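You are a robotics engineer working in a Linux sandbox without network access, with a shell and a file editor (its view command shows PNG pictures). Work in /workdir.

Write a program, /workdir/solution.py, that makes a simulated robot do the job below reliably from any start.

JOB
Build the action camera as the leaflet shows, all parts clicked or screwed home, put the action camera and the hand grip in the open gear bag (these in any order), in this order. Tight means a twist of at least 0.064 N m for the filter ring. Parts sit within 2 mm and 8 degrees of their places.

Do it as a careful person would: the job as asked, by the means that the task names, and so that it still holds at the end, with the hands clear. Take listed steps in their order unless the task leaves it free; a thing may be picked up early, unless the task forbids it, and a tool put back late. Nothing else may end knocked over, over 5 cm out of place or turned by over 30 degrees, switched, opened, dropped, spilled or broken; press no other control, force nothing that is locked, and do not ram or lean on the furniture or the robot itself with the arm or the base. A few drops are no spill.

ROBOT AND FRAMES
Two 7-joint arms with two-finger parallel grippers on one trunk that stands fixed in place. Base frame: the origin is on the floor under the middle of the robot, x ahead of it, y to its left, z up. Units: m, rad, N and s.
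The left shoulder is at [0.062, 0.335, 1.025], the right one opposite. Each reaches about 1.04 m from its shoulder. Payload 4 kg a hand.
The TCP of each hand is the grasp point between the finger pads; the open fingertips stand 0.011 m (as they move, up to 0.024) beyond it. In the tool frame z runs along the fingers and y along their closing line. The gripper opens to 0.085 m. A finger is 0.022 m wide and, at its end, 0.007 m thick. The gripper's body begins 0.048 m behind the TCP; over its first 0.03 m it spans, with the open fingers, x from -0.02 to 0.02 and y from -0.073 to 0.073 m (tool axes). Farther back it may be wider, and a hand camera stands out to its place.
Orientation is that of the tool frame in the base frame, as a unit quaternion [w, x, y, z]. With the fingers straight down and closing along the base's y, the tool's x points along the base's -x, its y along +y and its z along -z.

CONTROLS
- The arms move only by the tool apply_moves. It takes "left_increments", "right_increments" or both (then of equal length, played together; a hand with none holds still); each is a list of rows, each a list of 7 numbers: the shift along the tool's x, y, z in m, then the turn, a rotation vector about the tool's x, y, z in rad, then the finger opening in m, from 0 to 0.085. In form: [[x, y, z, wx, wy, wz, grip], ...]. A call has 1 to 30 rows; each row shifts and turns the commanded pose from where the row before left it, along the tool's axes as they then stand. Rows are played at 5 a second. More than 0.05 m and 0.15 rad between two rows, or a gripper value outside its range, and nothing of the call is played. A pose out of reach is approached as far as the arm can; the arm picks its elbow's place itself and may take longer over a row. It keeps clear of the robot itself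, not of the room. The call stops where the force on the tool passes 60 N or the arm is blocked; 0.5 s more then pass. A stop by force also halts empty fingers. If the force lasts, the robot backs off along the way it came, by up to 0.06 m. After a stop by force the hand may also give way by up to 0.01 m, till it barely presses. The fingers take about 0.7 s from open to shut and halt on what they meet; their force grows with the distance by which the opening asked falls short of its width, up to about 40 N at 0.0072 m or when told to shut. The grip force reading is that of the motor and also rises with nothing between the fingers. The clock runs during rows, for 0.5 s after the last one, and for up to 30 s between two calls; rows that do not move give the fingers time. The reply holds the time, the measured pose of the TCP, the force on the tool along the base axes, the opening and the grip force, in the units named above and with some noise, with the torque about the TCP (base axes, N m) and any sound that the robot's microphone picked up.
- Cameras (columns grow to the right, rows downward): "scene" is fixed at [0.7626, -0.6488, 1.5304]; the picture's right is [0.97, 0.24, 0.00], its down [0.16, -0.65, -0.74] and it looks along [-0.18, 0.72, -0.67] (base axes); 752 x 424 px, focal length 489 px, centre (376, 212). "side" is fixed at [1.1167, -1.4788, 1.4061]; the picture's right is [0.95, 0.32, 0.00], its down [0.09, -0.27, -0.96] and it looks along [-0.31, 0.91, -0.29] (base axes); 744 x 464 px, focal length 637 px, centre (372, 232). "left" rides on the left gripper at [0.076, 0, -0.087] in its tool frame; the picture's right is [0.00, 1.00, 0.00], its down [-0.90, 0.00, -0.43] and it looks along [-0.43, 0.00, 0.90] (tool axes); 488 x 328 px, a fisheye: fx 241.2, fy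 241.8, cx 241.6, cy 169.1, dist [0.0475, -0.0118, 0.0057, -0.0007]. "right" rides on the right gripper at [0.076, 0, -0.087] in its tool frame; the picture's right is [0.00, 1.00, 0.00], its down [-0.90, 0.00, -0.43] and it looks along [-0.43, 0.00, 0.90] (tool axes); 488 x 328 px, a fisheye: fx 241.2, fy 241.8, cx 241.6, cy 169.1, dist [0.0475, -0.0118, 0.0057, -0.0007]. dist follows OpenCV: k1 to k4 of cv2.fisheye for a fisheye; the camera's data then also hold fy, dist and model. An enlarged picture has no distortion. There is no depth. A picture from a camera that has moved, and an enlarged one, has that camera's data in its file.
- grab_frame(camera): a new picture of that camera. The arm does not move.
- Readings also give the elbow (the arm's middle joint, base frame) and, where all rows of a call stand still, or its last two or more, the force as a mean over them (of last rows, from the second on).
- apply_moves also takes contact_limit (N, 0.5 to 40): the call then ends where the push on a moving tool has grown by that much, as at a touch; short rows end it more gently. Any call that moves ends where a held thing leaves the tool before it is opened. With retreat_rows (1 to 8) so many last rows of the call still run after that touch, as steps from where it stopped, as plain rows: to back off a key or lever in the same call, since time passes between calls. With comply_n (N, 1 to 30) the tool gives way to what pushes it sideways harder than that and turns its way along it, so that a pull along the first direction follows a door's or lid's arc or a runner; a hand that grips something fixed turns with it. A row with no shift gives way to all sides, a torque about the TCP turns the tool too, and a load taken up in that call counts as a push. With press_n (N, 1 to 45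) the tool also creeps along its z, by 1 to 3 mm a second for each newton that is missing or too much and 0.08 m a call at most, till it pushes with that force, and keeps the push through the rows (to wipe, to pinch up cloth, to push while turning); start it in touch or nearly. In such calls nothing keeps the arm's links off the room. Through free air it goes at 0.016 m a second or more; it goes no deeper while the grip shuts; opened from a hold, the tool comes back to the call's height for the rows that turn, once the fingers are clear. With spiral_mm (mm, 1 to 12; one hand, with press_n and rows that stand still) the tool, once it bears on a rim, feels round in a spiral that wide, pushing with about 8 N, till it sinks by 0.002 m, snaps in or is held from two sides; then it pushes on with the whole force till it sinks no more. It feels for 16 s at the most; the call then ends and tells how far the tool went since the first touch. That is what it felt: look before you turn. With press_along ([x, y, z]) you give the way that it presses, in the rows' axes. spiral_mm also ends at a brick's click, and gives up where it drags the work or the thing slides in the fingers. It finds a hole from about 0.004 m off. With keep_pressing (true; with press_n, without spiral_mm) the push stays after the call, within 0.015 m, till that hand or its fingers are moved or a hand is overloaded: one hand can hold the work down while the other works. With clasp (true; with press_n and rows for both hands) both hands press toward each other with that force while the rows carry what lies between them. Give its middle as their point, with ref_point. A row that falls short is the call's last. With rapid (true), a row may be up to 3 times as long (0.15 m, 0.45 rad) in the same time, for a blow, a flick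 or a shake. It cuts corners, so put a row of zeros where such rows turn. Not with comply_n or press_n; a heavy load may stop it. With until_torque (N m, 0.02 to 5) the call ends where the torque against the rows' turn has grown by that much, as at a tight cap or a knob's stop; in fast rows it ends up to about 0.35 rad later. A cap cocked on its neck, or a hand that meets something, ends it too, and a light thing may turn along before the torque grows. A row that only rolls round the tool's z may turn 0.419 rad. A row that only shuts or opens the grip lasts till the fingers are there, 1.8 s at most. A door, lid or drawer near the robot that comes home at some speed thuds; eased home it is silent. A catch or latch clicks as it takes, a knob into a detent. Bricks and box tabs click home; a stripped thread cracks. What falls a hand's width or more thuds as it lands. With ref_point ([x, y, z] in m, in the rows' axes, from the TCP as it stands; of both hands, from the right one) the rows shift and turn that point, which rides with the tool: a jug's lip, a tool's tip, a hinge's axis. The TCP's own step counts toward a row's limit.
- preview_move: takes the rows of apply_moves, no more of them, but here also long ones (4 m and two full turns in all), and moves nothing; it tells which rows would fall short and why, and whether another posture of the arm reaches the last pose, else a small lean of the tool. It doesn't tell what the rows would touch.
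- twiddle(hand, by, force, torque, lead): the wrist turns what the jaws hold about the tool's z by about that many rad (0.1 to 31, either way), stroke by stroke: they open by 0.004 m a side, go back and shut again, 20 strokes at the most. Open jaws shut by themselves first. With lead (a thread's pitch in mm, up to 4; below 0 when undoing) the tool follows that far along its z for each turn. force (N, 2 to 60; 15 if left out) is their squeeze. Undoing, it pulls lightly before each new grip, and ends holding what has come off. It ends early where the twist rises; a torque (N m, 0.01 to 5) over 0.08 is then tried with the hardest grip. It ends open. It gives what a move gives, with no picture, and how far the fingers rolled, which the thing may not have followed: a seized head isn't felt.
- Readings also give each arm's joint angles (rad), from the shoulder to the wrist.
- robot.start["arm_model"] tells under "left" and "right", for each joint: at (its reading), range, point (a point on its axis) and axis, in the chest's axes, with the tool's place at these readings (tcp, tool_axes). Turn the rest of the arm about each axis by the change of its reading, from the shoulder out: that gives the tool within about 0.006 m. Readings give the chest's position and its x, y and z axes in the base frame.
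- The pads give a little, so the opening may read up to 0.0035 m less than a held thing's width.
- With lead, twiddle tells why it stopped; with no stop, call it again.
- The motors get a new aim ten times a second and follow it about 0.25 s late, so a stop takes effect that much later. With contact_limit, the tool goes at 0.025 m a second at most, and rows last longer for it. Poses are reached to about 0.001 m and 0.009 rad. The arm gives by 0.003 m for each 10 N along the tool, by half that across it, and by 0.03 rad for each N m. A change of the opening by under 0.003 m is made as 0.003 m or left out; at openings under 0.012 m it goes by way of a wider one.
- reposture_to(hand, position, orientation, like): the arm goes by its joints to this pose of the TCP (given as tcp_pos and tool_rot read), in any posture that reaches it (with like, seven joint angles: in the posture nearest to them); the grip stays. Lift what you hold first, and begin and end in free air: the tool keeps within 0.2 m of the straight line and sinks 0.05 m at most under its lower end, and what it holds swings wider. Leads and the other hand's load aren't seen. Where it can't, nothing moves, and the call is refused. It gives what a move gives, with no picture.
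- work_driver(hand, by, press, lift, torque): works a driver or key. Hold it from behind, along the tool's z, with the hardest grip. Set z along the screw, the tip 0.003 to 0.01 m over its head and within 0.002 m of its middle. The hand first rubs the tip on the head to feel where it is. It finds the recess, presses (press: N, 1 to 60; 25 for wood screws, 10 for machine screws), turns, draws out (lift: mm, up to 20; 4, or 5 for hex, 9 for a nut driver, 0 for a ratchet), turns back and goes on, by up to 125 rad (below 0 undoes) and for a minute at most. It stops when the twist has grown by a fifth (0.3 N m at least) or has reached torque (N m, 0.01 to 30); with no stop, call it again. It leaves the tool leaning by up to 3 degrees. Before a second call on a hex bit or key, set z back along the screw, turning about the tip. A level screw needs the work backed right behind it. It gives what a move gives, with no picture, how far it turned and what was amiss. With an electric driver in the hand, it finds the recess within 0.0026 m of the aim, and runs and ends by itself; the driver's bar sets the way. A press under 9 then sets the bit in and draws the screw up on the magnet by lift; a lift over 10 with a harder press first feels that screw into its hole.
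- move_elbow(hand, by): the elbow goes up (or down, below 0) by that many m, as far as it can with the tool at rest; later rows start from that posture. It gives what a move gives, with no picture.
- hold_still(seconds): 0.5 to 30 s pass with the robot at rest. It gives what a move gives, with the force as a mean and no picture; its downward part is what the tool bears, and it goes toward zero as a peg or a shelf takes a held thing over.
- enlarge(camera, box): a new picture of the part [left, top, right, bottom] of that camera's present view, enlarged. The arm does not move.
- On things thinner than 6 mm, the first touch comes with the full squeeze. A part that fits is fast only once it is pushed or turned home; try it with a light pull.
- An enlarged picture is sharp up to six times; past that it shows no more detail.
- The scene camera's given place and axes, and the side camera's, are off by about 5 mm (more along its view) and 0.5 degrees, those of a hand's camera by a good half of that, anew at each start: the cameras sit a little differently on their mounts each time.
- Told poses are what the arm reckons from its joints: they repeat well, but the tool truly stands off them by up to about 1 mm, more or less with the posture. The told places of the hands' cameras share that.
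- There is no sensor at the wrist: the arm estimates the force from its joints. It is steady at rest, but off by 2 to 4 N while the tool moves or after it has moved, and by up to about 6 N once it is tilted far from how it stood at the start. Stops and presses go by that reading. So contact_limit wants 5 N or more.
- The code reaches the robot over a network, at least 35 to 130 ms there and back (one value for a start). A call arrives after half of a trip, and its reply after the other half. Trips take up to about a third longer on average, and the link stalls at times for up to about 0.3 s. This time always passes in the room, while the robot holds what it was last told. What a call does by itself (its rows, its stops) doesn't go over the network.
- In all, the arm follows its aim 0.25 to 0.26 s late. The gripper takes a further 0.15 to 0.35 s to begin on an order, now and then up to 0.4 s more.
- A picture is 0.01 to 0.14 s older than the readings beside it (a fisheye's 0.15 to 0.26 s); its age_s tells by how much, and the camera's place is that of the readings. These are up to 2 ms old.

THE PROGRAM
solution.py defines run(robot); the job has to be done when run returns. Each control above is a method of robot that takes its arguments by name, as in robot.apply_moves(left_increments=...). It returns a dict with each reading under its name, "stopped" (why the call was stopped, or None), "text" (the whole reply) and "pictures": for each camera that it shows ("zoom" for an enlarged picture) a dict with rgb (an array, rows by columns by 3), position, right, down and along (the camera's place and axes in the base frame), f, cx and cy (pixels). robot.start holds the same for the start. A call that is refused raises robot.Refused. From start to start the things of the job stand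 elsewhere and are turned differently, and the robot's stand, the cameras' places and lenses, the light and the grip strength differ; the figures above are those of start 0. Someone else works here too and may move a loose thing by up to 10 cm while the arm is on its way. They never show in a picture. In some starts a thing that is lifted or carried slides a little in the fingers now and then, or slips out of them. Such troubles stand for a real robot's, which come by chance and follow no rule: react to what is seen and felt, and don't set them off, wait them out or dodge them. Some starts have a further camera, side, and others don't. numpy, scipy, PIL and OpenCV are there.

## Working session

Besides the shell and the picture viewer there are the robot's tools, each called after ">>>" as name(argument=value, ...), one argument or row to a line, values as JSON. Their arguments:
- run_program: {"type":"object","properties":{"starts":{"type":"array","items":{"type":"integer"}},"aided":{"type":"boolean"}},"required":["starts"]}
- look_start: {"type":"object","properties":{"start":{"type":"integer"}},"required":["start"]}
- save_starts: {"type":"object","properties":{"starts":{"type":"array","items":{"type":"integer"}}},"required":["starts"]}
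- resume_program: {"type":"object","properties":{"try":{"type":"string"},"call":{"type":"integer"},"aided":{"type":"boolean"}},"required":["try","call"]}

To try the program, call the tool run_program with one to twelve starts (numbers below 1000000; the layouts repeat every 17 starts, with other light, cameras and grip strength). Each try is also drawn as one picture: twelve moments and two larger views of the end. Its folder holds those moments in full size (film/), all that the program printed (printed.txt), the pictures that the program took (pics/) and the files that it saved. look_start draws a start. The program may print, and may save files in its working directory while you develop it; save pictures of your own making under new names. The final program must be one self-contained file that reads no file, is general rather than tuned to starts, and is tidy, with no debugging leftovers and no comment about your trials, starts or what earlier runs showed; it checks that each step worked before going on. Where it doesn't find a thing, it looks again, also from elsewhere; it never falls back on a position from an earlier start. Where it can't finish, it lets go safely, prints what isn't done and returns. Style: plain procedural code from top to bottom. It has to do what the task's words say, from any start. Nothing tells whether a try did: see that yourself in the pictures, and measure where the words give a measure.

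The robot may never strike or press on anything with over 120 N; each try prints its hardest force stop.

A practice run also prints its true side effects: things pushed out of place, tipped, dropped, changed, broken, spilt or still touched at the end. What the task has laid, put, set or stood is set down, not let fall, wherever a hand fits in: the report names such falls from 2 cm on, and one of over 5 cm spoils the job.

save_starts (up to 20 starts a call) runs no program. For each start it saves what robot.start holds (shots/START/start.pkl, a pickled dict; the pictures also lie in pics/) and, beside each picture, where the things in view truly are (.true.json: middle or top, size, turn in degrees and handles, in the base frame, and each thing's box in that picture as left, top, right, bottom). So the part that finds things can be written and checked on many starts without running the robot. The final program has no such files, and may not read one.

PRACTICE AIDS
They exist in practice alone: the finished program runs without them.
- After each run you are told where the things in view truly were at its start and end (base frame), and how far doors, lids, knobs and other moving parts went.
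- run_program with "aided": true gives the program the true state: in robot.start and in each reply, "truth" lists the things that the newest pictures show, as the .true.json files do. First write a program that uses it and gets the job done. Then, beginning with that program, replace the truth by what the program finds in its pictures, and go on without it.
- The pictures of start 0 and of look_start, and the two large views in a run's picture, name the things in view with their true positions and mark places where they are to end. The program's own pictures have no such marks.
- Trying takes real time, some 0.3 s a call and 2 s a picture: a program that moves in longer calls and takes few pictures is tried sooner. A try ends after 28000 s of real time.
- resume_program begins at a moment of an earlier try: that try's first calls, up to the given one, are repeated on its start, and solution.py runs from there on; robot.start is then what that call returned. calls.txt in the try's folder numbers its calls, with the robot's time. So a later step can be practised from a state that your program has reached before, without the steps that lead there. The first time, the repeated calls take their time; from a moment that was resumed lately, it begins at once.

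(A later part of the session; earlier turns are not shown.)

View /workdir/runs/002_start0/pics/001_zoom.png

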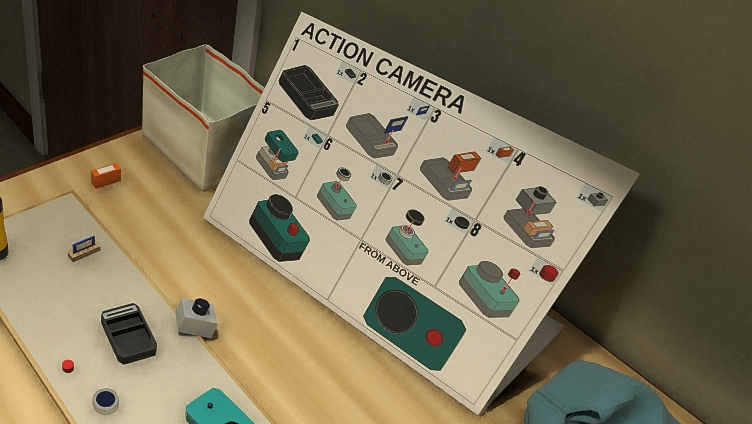

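View /workdir/runs/002_start0/pics/002_zoom.png

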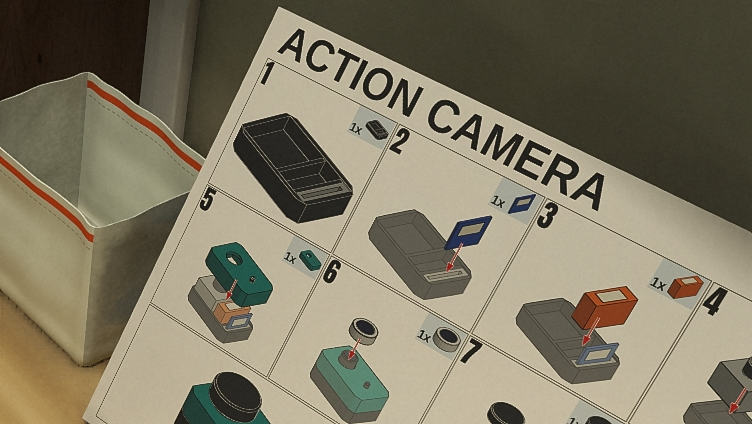

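View /workdir/runs/002_start0/pics/003_zoom.png

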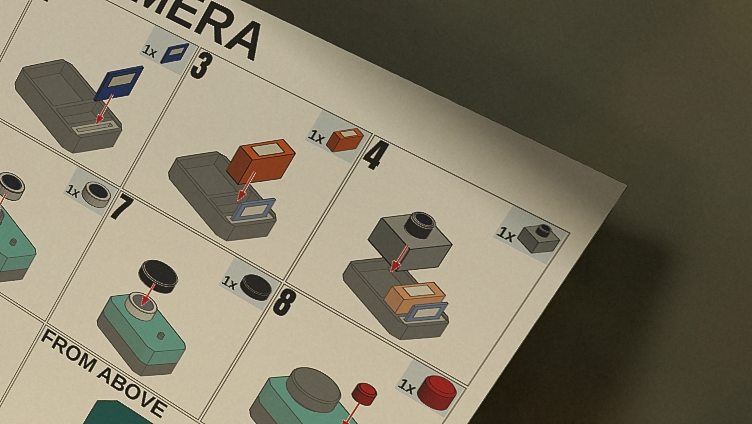

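View /workdir/runs/002_start0/pics/006_zoom.png

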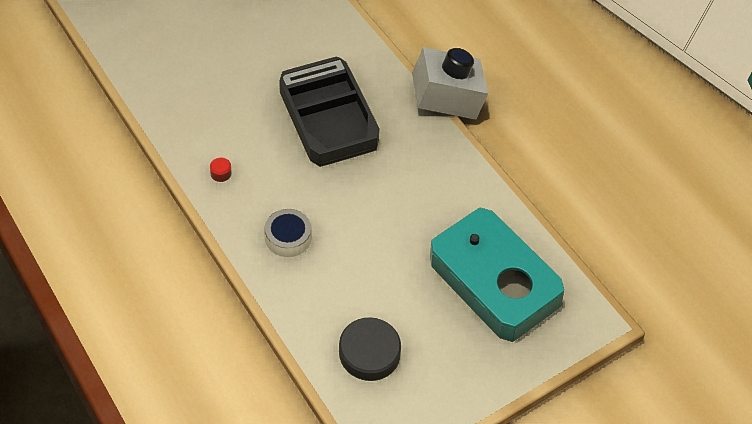

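View /workdir/runs/002_start0/pics/007_zoom.png

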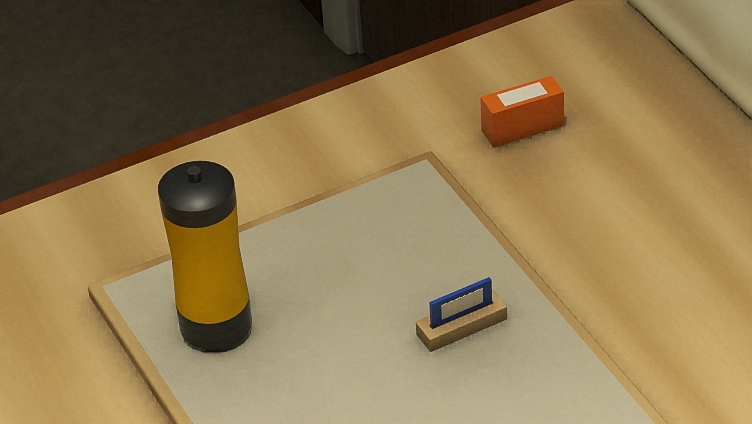

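View /workdir/runs/002_start0/pics/008_zoom.png

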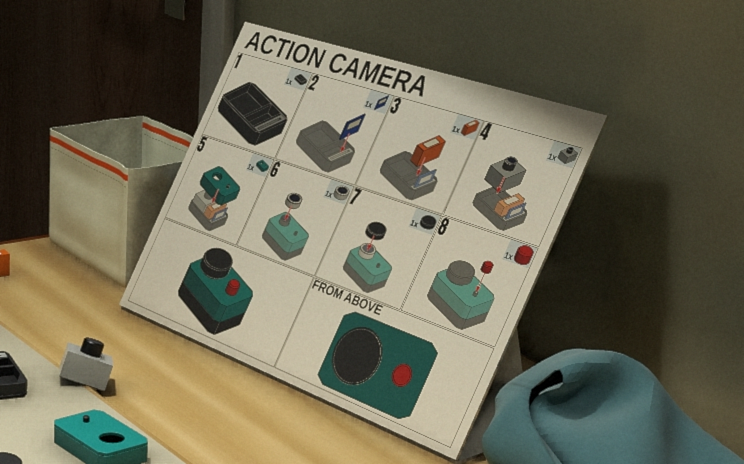

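```bash
cd /workdir; cat > /tmp/a.py <<'E'
import pickle, json, numpy as np, cv2, glob
ims=[]
for s in range(17):
    d=pickle.load(open(f'shots/{s}/start.pkl','rb'))
    T={}
    for f in glob.glob(f'shots/{s}/pics/*.true.json'):
        for t in json.load(open(f))['things']: T[t['name']]=t
    print('start',s, list(d['pictures']), d['chest position'], d['left_tcp_pos'], d['right_tcp_pos'], d['pictures']['scene']['position'],d['pictures']['scene']['f'], d['pictures']['scene']['rgb'].shape,d['pictures']['left']['rgb'].shape)
    for n,t in T.items(): print('   ',n,{k:v for k,v in t.items() if k not in('name','box')})
    ims.append(d['pictures']['scene']['rgb'])
for k in range(3):
    sub=ims[k*6:k*6+6]
    while len(sub)<6: sub.append(ims[0]*0)
    sub=[cv2.resize(i,(752,424)) for i in sub]
    m=np.vstack([np.hstack(sub[i:i+2]) for i in (0,2,4)])
    cv2.imwrite(f'/tmp/m{k}.png',m[...,::-1])
E
python3 /tmp/a.py
```

```text
start 0 ['scene', 'right', 'left', 'side'] [0.0001, 0.0, 1.0248] [0.3517, 0.1336, 1.1642] [0.3436, -0.1522, 1.1728] [ 0.7626 -0.6488  1.5304] 489.3 (424, 752, 3) (328, 488, 3)
    action camera {'centre': [0.629, -0.033, 0.756], 'size': [0.074, 0.048, 0.014], 'yaw': 123.0, 'tilt': 0, 'foot_top_z': [0.749, 0.763]}
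    memory card {'centre': [0.541, 0.088, 0.761], 'size': [0.002, 0.032, 0.024], 'yaw': -45.0, 'tilt': 0, 'foot_top_z': [0.749, 0.773]}
    camera battery {'centre': [0.531, 0.244, 0.752], 'size': [0.015, 0.041, 0.024], 'yaw': 129.0, 'tilt': 0, 'foot_top_z': [0.74, 0.764]}
    lens module {'centre': [0.704, 0.006, 0.766], 'size': [0.036, 0.041, 0.036], 'yaw': -73.0, 'tilt': 20, 'foot_top_z': [0.74, 0.792]}
    front cover {'centre': [0.754, -0.132, 0.76], 'size': [0.074, 0.048, 0.022], 'yaw': 141.0, 'tilt': 0, 'foot_top_z': [0.749, 0.771]}
    filter ring {'centre': [0.626, -0.131, 0.754], 'size': [0.029, 0.029, 0.01], 'yaw': -45.0, 'tilt': 0, 'foot_top_z': [0.749, 0.759]}
    lens cap {'centre': [0.691, -0.196, 0.754], 'size': [0.036, 0.036, 0.01], 'yaw': -45.0, 'tilt': 0, 'foot_top_z': [0.749, 0.759]}
    shutter cap {'centre': [0.572, -0.094, 0.753], 'size': [0.014, 0.014, 0.009], 'yaw': -160.0, 'tilt': 0, 'foot_top_z': [0.749, 0.758]}
    open gear bag {'centre': [0.654, 0.35, 0.794], 'corners': [[0.559, 0.368, 0.84], [0.672, 0.255, 0.74], [0.749, 0.332, 0.74], [0.636, 0.445, 0.74]], 'top_z': 0.865}
    hand grip {'centre': [0.429, 0.061, 0.798], 'size': [0.034, 0.034, 0.099], 'yaw': 2.0, 'tilt': 0, 'foot_top_z': [0.749, 0.848]}
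start 1 ['scene', 'right', 'left', 'side'] [0.0002, 0.0002, 1.0248] [0.4154, 0.1973, 1.1428] [0.4013, -0.2244, 1.1638] [ 0.6238 -0.662   1.5505] 508.9 (424, 752, 3) (328, 488, 3)
    action camera {'centre': [0.52, -0.122, 0.756], 'size': [0.074, 0.048, 0.014], 'yaw': -7.0, 'tilt': 0, 'foot_top_z': [0.749, 0.763]}
    memory card {'centre': [0.506, 0.053, 0.761], 'size': [0.002, 0.032, 0.024], 'yaw': -45.0, 'tilt': 0, 'foot_top_z': [0.749, 0.773]}
    camera battery {'centre': [0.387, 0.132, 0.747], 'size': [0.015, 0.041, 0.024], 'yaw': -30.0, 'tilt': 90, 'foot_top_z': [0.74, 0.755]}
    lens module {'centre': [0.62, 0.025, 0.764], 'size': [0.036, 0.041, 0.036], 'yaw': -106.0, 'tilt': 17, 'foot_top_z': [0.74, 0.789]}
    front cover {'centre': [0.663, -0.13, 0.76], 'size': [0.074, 0.048, 0.022], 'yaw': 106.0, 'tilt': 0, 'foot_top_z': [0.749, 0.771]}
    filter ring {'centre': [0.59, -0.166, 0.754], 'size': [0.029, 0.029, 0.01], 'yaw': -45.0, 'tilt': 0, 'foot_top_z': [0.749, 0.759]}
    lens cap {'centre': [0.655, -0.231, 0.754], 'size': [0.036, 0.036, 0.01], 'yaw': -45.0, 'tilt': 0, 'foot_top_z': [0.749, 0.759]}
    shutter cap {'centre': [0.707, -0.18, 0.753], 'size': [0.014, 0.014, 0.009], 'yaw': 34.0, 'tilt': 0, 'foot_top_z': [0.749, 0.758]}
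    open gear bag {'centre': [0.619, 0.315, 0.794], 'corners': [[0.523, 0.332, 0.84], [0.636, 0.219, 0.74], [0.714, 0.297, 0.74], [0.601, 0.41, 0.74]], 'top_z': 0.865}
    hand grip {'centre': [0.498, 0.207, 0.789], 'size': [0.034, 0.034, 0.099], 'yaw': -66.0, 'tilt': 0, 'foot_top_z': [0.74, 0.839]}
start 2 ['scene', 'right', 'left', 'side'] [0.0001, 0.0001, 1.0248] [0.431, 0.1598, 1.1409] [0.4211, -0.1849, 1.1563] [ 0.0431 -0.6353  1.4709] 582.5 (424, 752, 3) (328, 488, 3)
    action camera {'centre': [0.362, -0.054, 0.756], 'size': [0.074, 0.048, 0.014], 'yaw': -18.0, 'tilt': 0, 'foot_top_z': [0.749, 0.763]}
    memory card {'centre': [0.445, 0.08, 0.761], 'size': [0.002, 0.032, 0.024], 'yaw': -90.0, 'tilt': 0, 'foot_top_z': [0.749, 0.773]}
    camera battery {'centre': [0.392, 0.087, 0.761], 'size': [0.015, 0.041, 0.024], 'yaw': 6.0, 'tilt': 0, 'foot_top_z': [0.749, 0.773]}
    lens module {'centre': [0.476, 0.023, 0.767], 'size': [0.036, 0.041, 0.036], 'yaw': 171.0, 'tilt': 0, 'foot_top_z': [0.749, 0.785]}
    front cover {'centre': [0.417, -0.207, 0.76], 'size': [0.074, 0.048, 0.022], 'yaw': 95.0, 'tilt': 0, 'foot_top_z': [0.749, 0.771]}
    filter ring {'centre': [0.34, -0.175, 0.754], 'size': [0.029, 0.029, 0.01], 'yaw': 20.0, 'tilt': 0, 'foot_top_z': [0.749, 0.759]}
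    lens cap {'centre': [0.413, -0.132, 0.754], 'size': [0.036, 0.036, 0.01], 'yaw': 87.0, 'tilt': 0, 'foot_top_z': [0.749, 0.759]}
    shutter cap {'centre': [0.431, -0.035, 0.753], 'size': [0.014, 0.014, 0.009], 'yaw': 165.0, 'tilt': 0, 'foot_top_z': [0.749, 0.758]}
    open gear bag {'centre': [0.71, 0.185, 0.794], 'corners': [[0.655, 0.265, 0.84], [0.655, 0.105, 0.74], [0.765, 0.105, 0.74], [0.765, 0.265, 0.74]], 'top_z': 0.865}
    hand grip {'centre': [0.55, 0.129, 0.789], 'size': [0.034, 0.034, 0.099], 'yaw': 17.0, 'tilt': 0, 'foot_top_z': [0.74, 0.839]}
    small work board {'centre': [0.4, -0.05, 0.749], 'size': [0.5, 0.19, 0.018], 'yaw': -90.0, 'tilt': 0, 'foot_top_z': [0.74, 0.758]}
    camera leaflet {'centre': [0.724, -0.146, 0.873], 'size': [0.42, 0.193, 0.265], 'yaw': -88.0, 'tilt': 0, 'foot_top_z': [0.74, 1.005]}
start 3 ['scene', 'right', 'left', 'side'] [0.0, -0.0002, 1.0248] [0.4192, 0.1893, 1.1086] [0.4144, -0.1997, 1.0831] [ 0.7288 -0.8196  1.8199] 582.5 (424, 752, 3) (328, 488, 3)
    action camera {'centre': [0.651, -0.074, 0.756], 'size': [0.074, 0.048, 0.014], 'yaw': -71.0, 'tilt': 0, 'foot_top_z': [0.749, 0.763]}
    memory card {'centre': [0.58, 0.053, 0.761], 'size': [0.002, 0.032, 0.024], 'yaw': -46.0, 'tilt': 0, 'foot_top_z': [0.749, 0.773]}
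    camera battery {'centre': [0.465, 0.065, 0.761], 'size': [0.015, 0.041, 0.024], 'yaw': 126.0, 'tilt': 0, 'foot_top_z': [0.749, 0.773]}
    lens module {'centre': [0.584, -0.001, 0.767], 'size': [0.036, 0.041, 0.036], 'yaw': 13.0, 'tilt': 0, 'foot_top_z': [0.749, 0.785]}
    front cover {'centre': [0.732, -0.127, 0.76], 'size': [0.074, 0.048, 0.022], 'yaw': 19.0, 'tilt': 0, 'foot_top_z': [0.749, 0.771]}
    filter ring {'centre': [0.663, -0.167, 0.754], 'size': [0.029, 0.029, 0.01], 'yaw': -46.0, 'tilt': 0, 'foot_top_z': [0.749, 0.759]}
    lens cap {'centre': [0.727, -0.233, 0.754], 'size': [0.036, 0.036, 0.01], 'yaw': -46.0, 'tilt': 0, 'foot_top_z': [0.749, 0.759]}
    shutter cap {'centre': [0.568, -0.093, 0.753], 'size': [0.014, 0.014, 0.009], 'yaw': 102.0, 'tilt': 0, 'foot_top_z': [0.749, 0.758]}
    open gear bag {'centre': [0.69, 0.315, 0.794], 'corners': [[0.594, 0.332, 0.84], [0.707, 0.219, 0.74], [0.785, 0.297, 0.74], [0.672, 0.41, 0.74]], 'top_z': 0.865}
    hand grip {'centre': [0.423, 0.126, 0.789], 'size': [0.034, 0.034, 0.099], 'yaw': 1.0, 'tilt': 0, 'foot_top_z': [0.74, 0.839]}
    small work board {'centre': [0.639, -0.071, 0.749], 'size': [0.5, 0.19, 0.018], 'yaw': -46.0, 'tilt': 0, 'foot_top_z': [0.74, 0.758]}
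start 4 ['scene', 'right', 'left', 'side'] [-0.0002, 0.0001, 1.0247] [0.4289, 0.1657, 1.0819] [0.3979, -0.2306, 1.0988] [ 0.7908 -0.6755  1.5348] 518.4 (424, 752, 3) (328, 488, 3)
    action camera {'centre': [0.541, -0.101, 0.756], 'size': [0.074, 0.048, 0.014], 'yaw': 25.0, 'tilt': 0, 'foot_top_z': [0.749, 0.763]}
    memory card {'centre': [0.541, 0.018, 0.761], 'size': [0.002, 0.032, 0.024], 'yaw': -45.0, 'tilt': 0, 'foot_top_z': [0.749, 0.773]}
    camera battery {'centre': [0.605, 0.081, 0.752], 'size': [0.015, 0.041, 0.024], 'yaw': 81.0, 'tilt': 0, 'foot_top_z': [0.74, 0.764]}
    lens module {'centre': [0.63, -0.029, 0.767], 'size': [0.036, 0.041, 0.036], 'yaw': 55.0, 'tilt': 0, 'foot_top_z': [0.749, 0.785]}
    front cover {'centre': [0.714, -0.17, 0.76], 'size': [0.074, 0.048, 0.022], 'yaw': -45.0, 'tilt': 0, 'foot_top_z': [0.749, 0.771]}
    filter ring {'centre': [0.626, -0.202, 0.754], 'size': [0.029, 0.029, 0.01], 'yaw': -45.0, 'tilt': 0, 'foot_top_z': [0.749, 0.759]}
    lens cap {'centre': [0.699, -0.262, 0.754], 'size': [0.036, 0.036, 0.01], 'yaw': -9.0, 'tilt': 0, 'foot_top_z': [0.749, 0.759]}
    shutter cap {'centre': [0.624, -0.091, 0.753], 'size': [0.014, 0.014, 0.009], 'yaw': 178.0, 'tilt': 0, 'foot_top_z': [0.749, 0.758]}
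    open gear bag {'centre': [0.654, 0.28, 0.794], 'corners': [[0.559, 0.297, 0.84], [0.672, 0.184, 0.74], [0.749, 0.262, 0.74], [0.636, 0.375, 0.74]], 'top_z': 0.865}
    hand grip {'centre': [0.393, -0.088, 0.789], 'size': [0.034, 0.034, 0.099], 'yaw': -30.0, 'tilt': 0, 'foot_top_z': [0.74, 0.839]}
    small work board {'centre': [0.601, -0.106, 0.749], 'size': [0.5, 0.19, 0.018], 'yaw': -45.0, 'tilt': 0, 'foot_top_z': [0.74, 0.758]}
start 5 ['scene', 'right', 'left', 'side'] [0.0001, -0.0001, 1.0247] [0.3353, 0.17, 1.1742] [0.3558, -0.1228, 1.152] [0.0588 0.6011 1.3815] 582.5 (424, 752, 3) (328, 488, 3)
    action camera {'centre': [0.443, -0.03, 0.756], 'size': [0.074, 0.048, 0.014], 'yaw': 178.0, 'tilt': 0, 'foot_top_z': [0.749, 0.763]}
    memory card {'centre': [0.448, 0.079, 0.761], 'size': [0.002, 0.032, 0.024], 'yaw': -88.0, 'tilt': 0, 'foot_top_z': [0.749, 0.773]}
    camera battery {'centre': [0.475, 0.127, 0.761], 'size': [0.015, 0.041, 0.024], 'yaw': -155.0, 'tilt': 0, 'foot_top_z': [0.749, 0.773]}
    lens module {'centre': [0.299, 0.032, 0.764], 'size': [0.036, 0.041, 0.036], 'yaw': -78.0, 'tilt': 20, 'foot_top_z': [0.74, 0.789]}
    front cover {'centre': [0.44, -0.126, 0.76], 'size': [0.074, 0.048, 0.022], 'yaw': 154.0, 'tilt': 0, 'foot_top_z': [0.749, 0.771]}
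    filter ring {'centre': [0.36, -0.139, 0.754], 'size': [0.029, 0.029, 0.01], 'yaw': -88.0, 'tilt': 0, 'foot_top_z': [0.749, 0.759]}
    lens cap {'centre': [0.388, -0.228, 0.754], 'size': [0.036, 0.036, 0.01], 'yaw': -111.0, 'tilt': 0, 'foot_top_z': [0.749, 0.759]}
    shutter cap {'centre': [0.349, -0.081, 0.753], 'size': [0.014, 0.014, 0.009], 'yaw': 122.0, 'tilt': 0, 'foot_top_z': [0.749, 0.758]}
    open gear bag {'centre': [0.71, 0.185, 0.794], 'corners': [[0.655, 0.265, 0.84], [0.655, 0.105, 0.74], [0.765, 0.105, 0.74], [0.765, 0.265, 0.74]], 'top_z': 0.865}
    hand grip {'centre': [0.414, 0.19, 0.798], 'size': [0.034, 0.034, 0.099], 'yaw': -123.0, 'tilt': 0, 'foot_top_z': [0.749, 0.848]}
    small work board {'centre': [0.407, -0.052, 0.749], 'size': [0.5, 0.19, 0.018], 'yaw': -88.0, 'tilt': 0, 'foot_top_z': [0.74, 0.758]}
    camera leaflet {'centre': [0.657, -0.135, 0.873], 'size': [0.42, 0.193, 0.265], 'yaw': -95.0, 'tilt': 0, 'foot_top_z': [0.74, 1.005]}
start 6 ['scene', 'right', 'left', 'side'] [-0.0, 0.0001, 1.0247] [0.4237, 0.1783, 1.0921] [0.4199, -0.1876, 1.0877] [ 0.8848 -0.666   1.4777] 484.5 (424, 752, 3) (328, 488, 3)
    action camera {'centre': [0.648, -0.139, 0.756], 'size': [0.074, 0.048, 0.014], 'yaw': 45.0, 'tilt': 0, 'foot_top_z': [0.749, 0.763]}
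    memory card {'centre': [0.612, 0.019, 0.761], 'size': [0.002, 0.032, 0.024], 'yaw': -44.0, 'tilt': 0, 'foot_top_z': [0.749, 0.773]}
    camera battery {'centre': [0.46, 0.047, 0.758], 'size': [0.015, 0.041, 0.024], 'yaw': 77.0, 'tilt': 21, 'foot_top_z': [0.739, 0.777]}
    lens module {'centre': [0.551, -0.096, 0.767], 'size': [0.036, 0.041, 0.036], 'yaw': -76.0, 'tilt': 0, 'foot_top_z': [0.749, 0.785]}
    front cover {'centre': [0.788, -0.166, 0.76], 'size': [0.074, 0.048, 0.022], 'yaw': -44.0, 'tilt': 0, 'foot_top_z': [0.749, 0.771]}
    filter ring {'centre': [0.7, -0.199, 0.754], 'size': [0.029, 0.029, 0.01], 'yaw': -44.0, 'tilt': 0, 'foot_top_z': [0.749, 0.759]}
    lens cap {'centre': [0.766, -0.263, 0.754], 'size': [0.036, 0.036, 0.01], 'yaw': -44.0, 'tilt': 0, 'foot_top_z': [0.749, 0.759]}
    shutter cap {'centre': [0.678, -0.068, 0.753], 'size': [0.014, 0.014, 0.009], 'yaw': 135.0, 'tilt': 0, 'foot_top_z': [0.749, 0.758]}
    open gear bag {'centre': [0.725, 0.28, 0.794], 'corners': [[0.629, 0.297, 0.84], [0.742, 0.184, 0.74], [0.82, 0.262, 0.74], [0.707, 0.375, 0.74]], 'top_z': 0.865}
    hand grip {'centre': [0.537, 0.049, 0.798], 'size': [0.034, 0.034, 0.099], 'yaw': 30.0, 'tilt': 0, 'foot_top_z': [0.749, 0.848]}
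    small work board {'centre': [0.674, -0.104, 0.749], 'size': [0.5, 0.19, 0.018], 'yaw': -44.0, 'tilt': 0, 'foot_top_z': [0.74, 0.758]}
start 7 ['scene', 'right', 'left', 'side'] [0.0, -0.0001, 1.025] [0.475, 0.2635, 1.0838] [0.4186, -0.1904, 1.1495] [ 0.3717 -0.5513  1.5682] 538.3 (424, 752, 3) (328, 488, 3)
    action camera {'centre': [0.359, 0.015, 0.756], 'size': [0.074, 0.048, 0.014], 'yaw': 168.0, 'tilt': 0, 'foot_top_z': [0.749, 0.763]}
    memory card {'centre': [0.445, 0.08, 0.761], 'size': [0.002, 0.032, 0.024], 'yaw': -90.0, 'tilt': 0, 'foot_top_z': [0.749, 0.773]}
    camera battery {'centre': [0.566, 0.174, 0.752], 'size': [0.015, 0.041, 0.024], 'yaw': -45.0, 'tilt': 0, 'foot_top_z': [0.74, 0.764]}
    lens module {'centre': [0.493, -0.201, 0.767], 'size': [0.036, 0.041, 0.036], 'yaw': -177.0, 'tilt': 0, 'foot_top_z': [0.749, 0.785]}
    front cover {'centre': [0.435, -0.175, 0.76], 'size': [0.074, 0.048, 0.022], 'yaw': -90.0, 'tilt': 0, 'foot_top_z': [0.749, 0.771]}
    filter ring {'centre': [0.337, -0.131, 0.754], 'size': [0.029, 0.029, 0.01], 'yaw': -7.0, 'tilt': 0, 'foot_top_z': [0.749, 0.759]}
    lens cap {'centre': [0.35, -0.227, 0.754], 'size': [0.036, 0.036, 0.01], 'yaw': -90.0, 'tilt': 0, 'foot_top_z': [0.749, 0.759]}
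    shutter cap {'centre': [0.415, -0.04, 0.753], 'size': [0.014, 0.014, 0.009], 'yaw': -131.0, 'tilt': 0, 'foot_top_z': [0.749, 0.758]}
    open gear bag {'centre': [0.71, 0.185, 0.794], 'corners': [[0.655, 0.265, 0.84], [0.655, 0.105, 0.74], [0.765, 0.105, 0.74], [0.765, 0.265, 0.74]], 'top_z': 0.865}
    hand grip {'centre': [0.423, 0.259, 0.757], 'size': [0.034, 0.034, 0.099], 'yaw': 1.0, 'tilt': 90, 'foot_top_z': [0.737, 0.776]}
    camera leaflet {'centre': [0.669, -0.114, 0.873], 'size': [0.42, 0.193, 0.265], 'yaw': -90.0, 'tilt': 0, 'foot_top_z': [0.74, 1.005]}
    small work board {'centre': [0.4, -0.05, 0.749], 'size': [0.5, 0.19, 0.018], 'yaw': -90.0, 'tilt': 0, 'foot_top_z': [0.74, 0.758]}
start 8 ['scene', 'right', 'left', 'side'] [0.0001, -0.0, 1.0247] [0.356, 0.1212, 1.166] [0.4118, -0.2052, 1.1066] [ 0.7245 -0.8166  2.0068] 582.5 (424, 752, 3) (328, 488, 3)
    action camera {'centre': [0.668, -0.1, 0.756], 'size': [0.074, 0.048, 0.014], 'yaw': -72.0, 'tilt': 0, 'foot_top_z': [0.749, 0.763]}
    memory card {'centre': [0.612, 0.018, 0.761], 'size': [0.002, 0.032, 0.024], 'yaw': -45.0, 'tilt': 0, 'foot_top_z': [0.749, 0.773]}
    camera battery {'centre': [0.489, 0.052, 0.761], 'size': [0.015, 0.041, 0.024], 'yaw': -58.0, 'tilt': 0, 'foot_top_z': [0.749, 0.773]}
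    lens module {'centre': [0.599, -0.186, 0.764], 'size': [0.036, 0.041, 0.036], 'yaw': 52.0, 'tilt': 23, 'foot_top_z': [0.74, 0.788]}
    front cover {'centre': [0.785, -0.17, 0.76], 'size': [0.074, 0.048, 0.022], 'yaw': -45.0, 'tilt': 0, 'foot_top_z': [0.749, 0.771]}
    filter ring {'centre': [0.706, -0.173, 0.754], 'size': [0.029, 0.029, 0.01], 'yaw': 120.0, 'tilt': 0, 'foot_top_z': [0.749, 0.759]}
    lens cap {'centre': [0.762, -0.267, 0.754], 'size': [0.036, 0.036, 0.01], 'yaw': -45.0, 'tilt': 0, 'foot_top_z': [0.749, 0.759]}
    shutter cap {'centre': [0.707, -0.239, 0.753], 'size': [0.014, 0.014, 0.009], 'yaw': 13.0, 'tilt': 0, 'foot_top_z': [0.749, 0.758]}
    open gear bag {'centre': [0.725, 0.28, 0.794], 'corners': [[0.629, 0.297, 0.84], [0.742, 0.184, 0.74], [0.82, 0.262, 0.74], [0.707, 0.375, 0.74]], 'top_z': 0.865}
    hand grip {'centre': [0.474, -0.108, 0.789], 'size': [0.034, 0.034, 0.099], 'yaw': -17.0, 'tilt': 0, 'foot_top_z': [0.74, 0.839]}
start 9 ['scene', 'right', 'left', 'side'] [0.0, -0.0, 1.0249] [0.417, 0.1952, 1.1545] [0.4233, -0.1793, 1.1301] [-0.0056  0.2625  1.4667] 582.5 (424, 752, 3) (328, 488, 3)
    action camera {'centre': [0.575, -0.042, 0.756], 'size': [0.074, 0.048, 0.014], 'yaw': -100.0, 'tilt': 0, 'foot_top_z': [0.749, 0.763]}
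    memory card {'centre': [0.541, 0.018, 0.761], 'size': [0.002, 0.032, 0.024], 'yaw': -45.0, 'tilt': 0, 'foot_top_z': [0.749, 0.773]}
    camera battery {'centre': [0.528, 0.128, 0.756], 'size': [0.015, 0.041, 0.024], 'yaw': 139.0, 'tilt': 15, 'foot_top_z': [0.74, 0.773]}
    lens module {'centre': [0.519, -0.151, 0.767], 'size': [0.036, 0.041, 0.036], 'yaw': -67.0, 'tilt': 0, 'foot_top_z': [0.749, 0.785]}
    front cover {'centre': [0.714, -0.17, 0.76], 'size': [0.074, 0.048, 0.022], 'yaw': -45.0, 'tilt': 0, 'foot_top_z': [0.749, 0.771]}
    filter ring {'centre': [0.588, -0.18, 0.754], 'size': [0.029, 0.029, 0.01], 'yaw': 83.0, 'tilt': 0, 'foot_top_z': [0.749, 0.759]}
    lens cap {'centre': [0.691, -0.267, 0.754], 'size': [0.036, 0.036, 0.01], 'yaw': -45.0, 'tilt': 0, 'foot_top_z': [0.749, 0.759]}
    shutter cap {'centre': [0.626, -0.121, 0.753], 'size': [0.014, 0.014, 0.009], 'yaw': -26.0, 'tilt': 0, 'foot_top_z': [0.749, 0.758]}
    open gear bag {'centre': [0.654, 0.28, 0.794], 'corners': [[0.559, 0.297, 0.84], [0.672, 0.184, 0.74], [0.749, 0.262, 0.74], [0.636, 0.375, 0.74]], 'top_z': 0.865}
    hand grip {'centre': [0.524, 0.06, 0.798], 'size': [0.034, 0.034, 0.099], 'yaw': 81.0, 'tilt': 0, 'foot_top_z': [0.749, 0.848]}
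    small work board {'centre': [0.601, -0.106, 0.749], 'size': [0.5, 0.19, 0.018], 'yaw': -45.0, 'tilt': 0, 'foot_top_z': [0.74, 0.758]}
start 10 ['scene', 'right', 'left', 'side'] [0.0001, -0.0, 1.0248] [0.4084, 0.2113, 1.1356] [0.3429, -0.1554, 1.1825] [0.2555 0.7318 1.4149] 582.5 (424, 752, 3) (328, 488, 3)
    action camera {'centre': [0.446, -0.054, 0.756], 'size': [0.074, 0.048, 0.014], 'yaw': 123.0, 'tilt': 0, 'foot_top_z': [0.749, 0.763]}
    memory card {'centre': [0.545, 0.08, 0.761], 'size': [0.002, 0.032, 0.024], 'yaw': -90.0, 'tilt': 0, 'foot_top_z': [0.749, 0.773]}
    camera battery {'centre': [0.349, 0.092, 0.752], 'size': [0.015, 0.041, 0.024], 'yaw': -150.0, 'tilt': 0, 'foot_top_z': [0.74, 0.764]}
    lens module {'centre': [0.575, 0.02, 0.767], 'size': [0.036, 0.041, 0.036], 'yaw': 24.0, 'tilt': 0, 'foot_top_z': [0.749, 0.785]}
    front cover {'centre': [0.535, -0.175, 0.76], 'size': [0.074, 0.048, 0.022], 'yaw': -90.0, 'tilt': 0, 'foot_top_z': [0.749, 0.771]}
    filter ring {'centre': [0.475, -0.162, 0.754], 'size': [0.029, 0.029, 0.01], 'yaw': -136.0, 'tilt': 0, 'foot_top_z': [0.749, 0.759]}
    lens cap {'centre': [0.465, -0.234, 0.754], 'size': [0.036, 0.036, 0.01], 'yaw': 17.0, 'tilt': 0, 'foot_top_z': [0.749, 0.759]}
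    shutter cap {'centre': [0.532, -0.045, 0.753], 'size': [0.014, 0.014, 0.009], 'yaw': 151.0, 'tilt': 0, 'foot_top_z': [0.749, 0.758]}
    open gear bag {'centre': [0.81, 0.185, 0.794], 'corners': [[0.755, 0.265, 0.84], [0.755, 0.105, 0.74], [0.865, 0.105, 0.74], [0.865, 0.265, 0.74]], 'top_z': 0.865}
    hand grip {'centre': [0.458, 0.221, 0.789], 'size': [0.034, 0.034, 0.099], 'yaw': -173.0, 'tilt': 0, 'foot_top_z': [0.74, 0.839]}
start 11 ['scene', 'right', 'left', 'side'] [0.0001, -0.0, 1.0249] [0.4036, 0.2213, 1.1795] [0.4159, -0.1979, 1.1544] [ 0.7259 -0.6198  1.5083] 455.8 (424, 752, 3) (328, 488, 3)
    action camera {'centre': [0.652, -0.044, 0.756], 'size': [0.074, 0.048, 0.014], 'yaw': -45.0, 'tilt': 0, 'foot_top_z': [0.749, 0.763]}
    memory card {'centre': [0.606, 0.094, 0.761], 'size': [0.002, 0.032, 0.024], 'yaw': -45.0, 'tilt': 0, 'foot_top_z': [0.749, 0.773]}
    camera battery {'centre': [0.664, 0.13, 0.747], 'size': [0.015, 0.041, 0.024], 'yaw': 37.0, 'tilt': 90, 'foot_top_z': [0.74, 0.755]}
    lens module {'centre': [0.685, 0.013, 0.767], 'size': [0.036, 0.041, 0.036], 'yaw': -37.0, 'tilt': 0, 'foot_top_z': [0.749, 0.785]}
    front cover {'centre': [0.779, -0.093, 0.76], 'size': [0.074, 0.048, 0.022], 'yaw': -45.0, 'tilt': 0, 'foot_top_z': [0.749, 0.771]}
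    filter ring {'centre': [0.699, -0.098, 0.754], 'size': [0.029, 0.029, 0.01], 'yaw': -18.0, 'tilt': 0, 'foot_top_z': [0.749, 0.759]}
    lens cap {'centre': [0.756, -0.19, 0.754], 'size': [0.036, 0.036, 0.01], 'yaw': -45.0, 'tilt': 0, 'foot_top_z': [0.749, 0.759]}
    shutter cap {'centre': [0.747, -0.142, 0.753], 'size': [0.014, 0.014, 0.009], 'yaw': -166.0, 'tilt': 0, 'foot_top_z': [0.749, 0.758]}
    open gear bag {'centre': [0.725, 0.35, 0.794], 'corners': [[0.629, 0.368, 0.84], [0.742, 0.255, 0.74], [0.82, 0.332, 0.74], [0.707, 0.445, 0.74]], 'top_z': 0.865}
    hand grip {'centre': [0.584, 0.129, 0.798], 'size': [0.034, 0.034, 0.099], 'yaw': 146.0, 'tilt': 0, 'foot_top_z': [0.749, 0.848]}
start 12 ['scene', 'right', 'left', 'side'] [0.0, -0.0001, 1.0248] [0.366, 0.0866, 1.1377] [0.4083, -0.2122, 1.1446] [ 1.0145 -0.6658  1.4203] 497.7 (424, 752, 3) (328, 488, 3)
    action camera {'centre': [0.575, -0.159, 0.756], 'size': [0.074, 0.048, 0.014], 'yaw': -85.0, 'tilt': 0, 'foot_top_z': [0.749, 0.763]}
    memory card {'centre': [0.541, 0.018, 0.761], 'size': [0.002, 0.032, 0.024], 'yaw': -45.0, 'tilt': 0, 'foot_top_z': [0.749, 0.773]}
    camera battery {'centre': [0.334, 0.013, 0.752], 'size': [0.015, 0.041, 0.024], 'yaw': -71.0, 'tilt': 0, 'foot_top_z': [0.74, 0.764]}
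    lens module {'centre': [0.689, -0.07, 0.767], 'size': [0.036, 0.041, 0.036], 'yaw': 80.0, 'tilt': 0, 'foot_top_z': [0.749, 0.785]}
    front cover {'centre': [0.753, -0.22, 0.76], 'size': [0.074, 0.048, 0.022], 'yaw': 120.0, 'tilt': 0, 'foot_top_z': [0.749, 0.771]}
    filter ring {'centre': [0.587, -0.041, 0.754], 'size': [0.029, 0.029, 0.01], 'yaw': -153.0, 'tilt': 0, 'foot_top_z': [0.749, 0.759]}
    lens cap {'centre': [0.691, -0.267, 0.754], 'size': [0.036, 0.036, 0.01], 'yaw': -45.0, 'tilt': 0, 'foot_top_z': [0.749, 0.759]}
    shutter cap {'centre': [0.648, -0.178, 0.753], 'size': [0.014, 0.014, 0.009], 'yaw': -77.0, 'tilt': 0, 'foot_top_z': [0.749, 0.758]}
    open gear bag {'centre': [0.654, 0.28, 0.794], 'corners': [[0.559, 0.297, 0.84], [0.672, 0.184, 0.74], [0.749, 0.262, 0.74], [0.636, 0.375, 0.74]], 'top_z': 0.865}
    hand grip {'centre': [0.435, -0.071, 0.798], 'size': [0.034, 0.034, 0.099], 'yaw': -159.0, 'tilt': 0, 'foot_top_z': [0.749, 0.848]}
start 13 ['scene', 'right', 'left', 'side'] [-0.0001, 0.0002, 1.0248] [0.4136, 0.2008, 1.0924] [0.4035, -0.2207, 1.1712] [ 0.7709 -0.603   1.5305] 486.4 (424, 752, 3) (328, 488, 3)
    action camera {'centre': [0.652, -0.055, 0.756], 'size': [0.074, 0.048, 0.014], 'yaw': -138.0, 'tilt': 0, 'foot_top_z': [0.749, 0.763]}
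    memory card {'centre': [0.576, 0.053, 0.761], 'size': [0.002, 0.032, 0.024], 'yaw': -45.0, 'tilt': 0, 'foot_top_z': [0.749, 0.773]}
    camera battery {'centre': [0.667, 0.124, 0.752], 'size': [0.015, 0.041, 0.024], 'yaw': -100.0, 'tilt': 0, 'foot_top_z': [0.74, 0.764]}
    lens module {'centre': [0.52, -0.078, 0.767], 'size': [0.036, 0.041, 0.036], 'yaw': -72.0, 'tilt': 0, 'foot_top_z': [0.749, 0.785]}
    front cover {'centre': [0.75, -0.134, 0.76], 'size': [0.074, 0.048, 0.022], 'yaw': -45.0, 'tilt': 0, 'foot_top_z': [0.749, 0.771]}
    filter ring {'centre': [0.661, -0.166, 0.754], 'size': [0.029, 0.029, 0.01], 'yaw': -45.0, 'tilt': 0, 'foot_top_z': [0.749, 0.759]}
    lens cap {'centre': [0.726, -0.231, 0.754], 'size': [0.036, 0.036, 0.01], 'yaw': -45.0, 'tilt': 0, 'foot_top_z': [0.749, 0.759]}
    shutter cap {'centre': [0.687, -0.213, 0.753], 'size': [0.014, 0.014, 0.009], 'yaw': -128.0, 'tilt': 0, 'foot_top_z': [0.749, 0.758]}
    open gear bag {'centre': [0.69, 0.315, 0.794], 'corners': [[0.594, 0.332, 0.84], [0.707, 0.219, 0.74], [0.785, 0.297, 0.74], [0.672, 0.41, 0.74]], 'top_z': 0.865}
    hand grip {'centre': [0.457, 0.05, 0.798], 'size': [0.034, 0.034, 0.099], 'yaw': -78.0, 'tilt': 0, 'foot_top_z': [0.749, 0.848]}
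start 14 ['scene', 'right', 'left', 'side'] [0.0001, -0.0002, 1.0248] [0.4084, 0.2111, 1.1572] [0.409, -0.2102, 1.1029] [ 0.9179 -0.6468  1.4743] 476.1 (424, 752, 3) (328, 488, 3)
    action camera {'centre': [0.682, -0.066, 0.756], 'size': [0.074, 0.048, 0.014], 'yaw': -61.0, 'tilt': 0, 'foot_top_z': [0.749, 0.763]}
    memory card {'centre': [0.576, 0.053, 0.761], 'size': [0.002, 0.032, 0.024], 'yaw': -45.0, 'tilt': 0, 'foot_top_z': [0.749, 0.773]}
    camera battery {'centre': [0.507, 0.206, 0.752], 'size': [0.015, 0.041, 0.024], 'yaw': 124.0, 'tilt': 0, 'foot_top_z': [0.74, 0.764]}
    lens module {'centre': [0.647, 0.03, 0.767], 'size': [0.036, 0.041, 0.036], 'yaw': -136.0, 'tilt': 0, 'foot_top_z': [0.749, 0.785]}
    front cover {'centre': [0.75, -0.134, 0.76], 'size': [0.074, 0.048, 0.022], 'yaw': -45.0, 'tilt': 0, 'foot_top_z': [0.749, 0.771]}
    filter ring {'centre': [0.661, -0.166, 0.754], 'size': [0.029, 0.029, 0.01], 'yaw': -45.0, 'tilt': 0, 'foot_top_z': [0.749, 0.759]}
    lens cap {'centre': [0.711, -0.219, 0.754], 'size': [0.036, 0.036, 0.01], 'yaw': -145.0, 'tilt': 0, 'foot_top_z': [0.749, 0.759]}
    shutter cap {'centre': [0.62, 0.002, 0.753], 'size': [0.014, 0.014, 0.009], 'yaw': 142.0, 'tilt': 0, 'foot_top_z': [0.749, 0.758]}
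    open gear bag {'centre': [0.69, 0.315, 0.794], 'corners': [[0.594, 0.332, 0.84], [0.707, 0.219, 0.74], [0.785, 0.297, 0.74], [0.672, 0.41, 0.74]], 'top_z': 0.865}
    hand grip {'centre': [0.52, 0.057, 0.798], 'size': [0.034, 0.034, 0.099], 'yaw': -78.0, 'tilt': 0, 'foot_top_z': [0.749, 0.848]}
    small work board {'centre': [0.636, -0.071, 0.749], 'size': [0.5, 0.19, 0.018], 'yaw': -45.0, 'tilt': 0, 'foot_top_z': [0.74, 0.758]}
start 15 ['scene', 'right', 'left', 'side'] [0.0002, -0.0001, 1.0248] [0.3655, 0.0891, 1.1395] [0.441, -0.3184, 1.1115] [ 0.9651 -1.0489  1.6201] 582.5 (424, 752, 3) (328, 488, 3)
    action camera {'centre': [0.544, -0.144, 0.756], 'size': [0.074, 0.048, 0.014], 'yaw': 59.0, 'tilt': 0, 'foot_top_z': [0.749, 0.763]}
    memory card {'centre': [0.576, -0.018, 0.761], 'size': [0.002, 0.032, 0.024], 'yaw': -45.0, 'tilt': 0, 'foot_top_z': [0.749, 0.773]}
    camera battery {'centre': [0.419, -0.095, 0.752], 'size': [0.015, 0.041, 0.024], 'yaw': 73.0, 'tilt': 0, 'foot_top_z': [0.74, 0.764]}
    lens module {'centre': [0.677, -0.116, 0.767], 'size': [0.036, 0.041, 0.036], 'yaw': 69.0, 'tilt': 0, 'foot_top_z': [0.749, 0.785]}
    front cover {'centre': [0.728, -0.197, 0.76], 'size': [0.074, 0.048, 0.022], 'yaw': 59.0, 'tilt': 0, 'foot_top_z': [0.749, 0.771]}
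    filter ring {'centre': [0.661, -0.237, 0.754], 'size': [0.029, 0.029, 0.01], 'yaw': -45.0, 'tilt': 0, 'foot_top_z': [0.749, 0.759]}
    lens cap {'centre': [0.746, -0.299, 0.754], 'size': [0.036, 0.036, 0.01], 'yaw': -103.0, 'tilt': 0, 'foot_top_z': [0.749, 0.759]}
    shutter cap {'centre': [0.617, -0.127, 0.753], 'size': [0.014, 0.014, 0.009], 'yaw': -38.0, 'tilt': 0, 'foot_top_z': [0.749, 0.758]}
    open gear bag {'centre': [0.69, 0.244, 0.794], 'corners': [[0.594, 0.262, 0.84], [0.707, 0.149, 0.74], [0.785, 0.226, 0.74], [0.672, 0.339, 0.74]], 'top_z': 0.865}
    hand grip {'centre': [0.505, 0.107, 0.789], 'size': [0.034, 0.034, 0.099], 'yaw': 81.0, 'tilt': 0, 'foot_top_z': [0.74, 0.839]}
start 16 ['scene', 'right', 'left', 'side'] [-0.0001, 0.0, 1.0248] [0.4411, 0.1296, 1.1141] [0.4248, -0.175, 1.1336] [ 0.8762 -0.6288  1.5569] 525.0 (424, 752, 3) (328, 488, 3)
    action camera {'centre': [0.547, -0.073, 0.756], 'size': [0.074, 0.048, 0.014], 'yaw': -175.0, 'tilt': 0, 'foot_top_z': [0.749, 0.763]}
    memory card {'centre': [0.576, 0.053, 0.761], 'size': [0.002, 0.032, 0.024], 'yaw': -45.0, 'tilt': 0, 'foot_top_z': [0.749, 0.773]}
    camera battery {'centre': [0.387, -0.012, 0.752], 'size': [0.015, 0.041, 0.024], 'yaw': -96.0, 'tilt': 0, 'foot_top_z': [0.74, 0.764]}
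    lens module {'centre': [0.67, -0.006, 0.767], 'size': [0.036, 0.041, 0.036], 'yaw': -111.0, 'tilt': 0, 'foot_top_z': [0.749, 0.785]}
    front cover {'centre': [0.718, -0.109, 0.76], 'size': [0.074, 0.048, 0.022], 'yaw': 140.0, 'tilt': 0, 'foot_top_z': [0.749, 0.771]}
    filter ring {'centre': [0.654, -0.179, 0.754], 'size': [0.029, 0.029, 0.01], 'yaw': -104.0, 'tilt': 0, 'foot_top_z': [0.749, 0.759]}
    lens cap {'centre': [0.726, -0.231, 0.754], 'size': [0.036, 0.036, 0.01], 'yaw': -45.0, 'tilt': 0, 'foot_top_z': [0.749, 0.759]}
    shutter cap {'centre': [0.739, -0.189, 0.753], 'size': [0.014, 0.014, 0.009], 'yaw': 35.0, 'tilt': 0, 'foot_top_z': [0.749, 0.758]}
    open gear bag {'centre': [0.69, 0.315, 0.794], 'corners': [[0.594, 0.332, 0.84], [0.707, 0.219, 0.74], [0.785, 0.297, 0.74], [0.672, 0.41, 0.74]], 'top_z': 0.865}
    hand grip {'centre': [0.412, 0.101, 0.789], 'size': [0.034, 0.034, 0.099], 'yaw': 147.0, 'tilt': 0, 'foot_top_z': [0.74, 0.839]}
```

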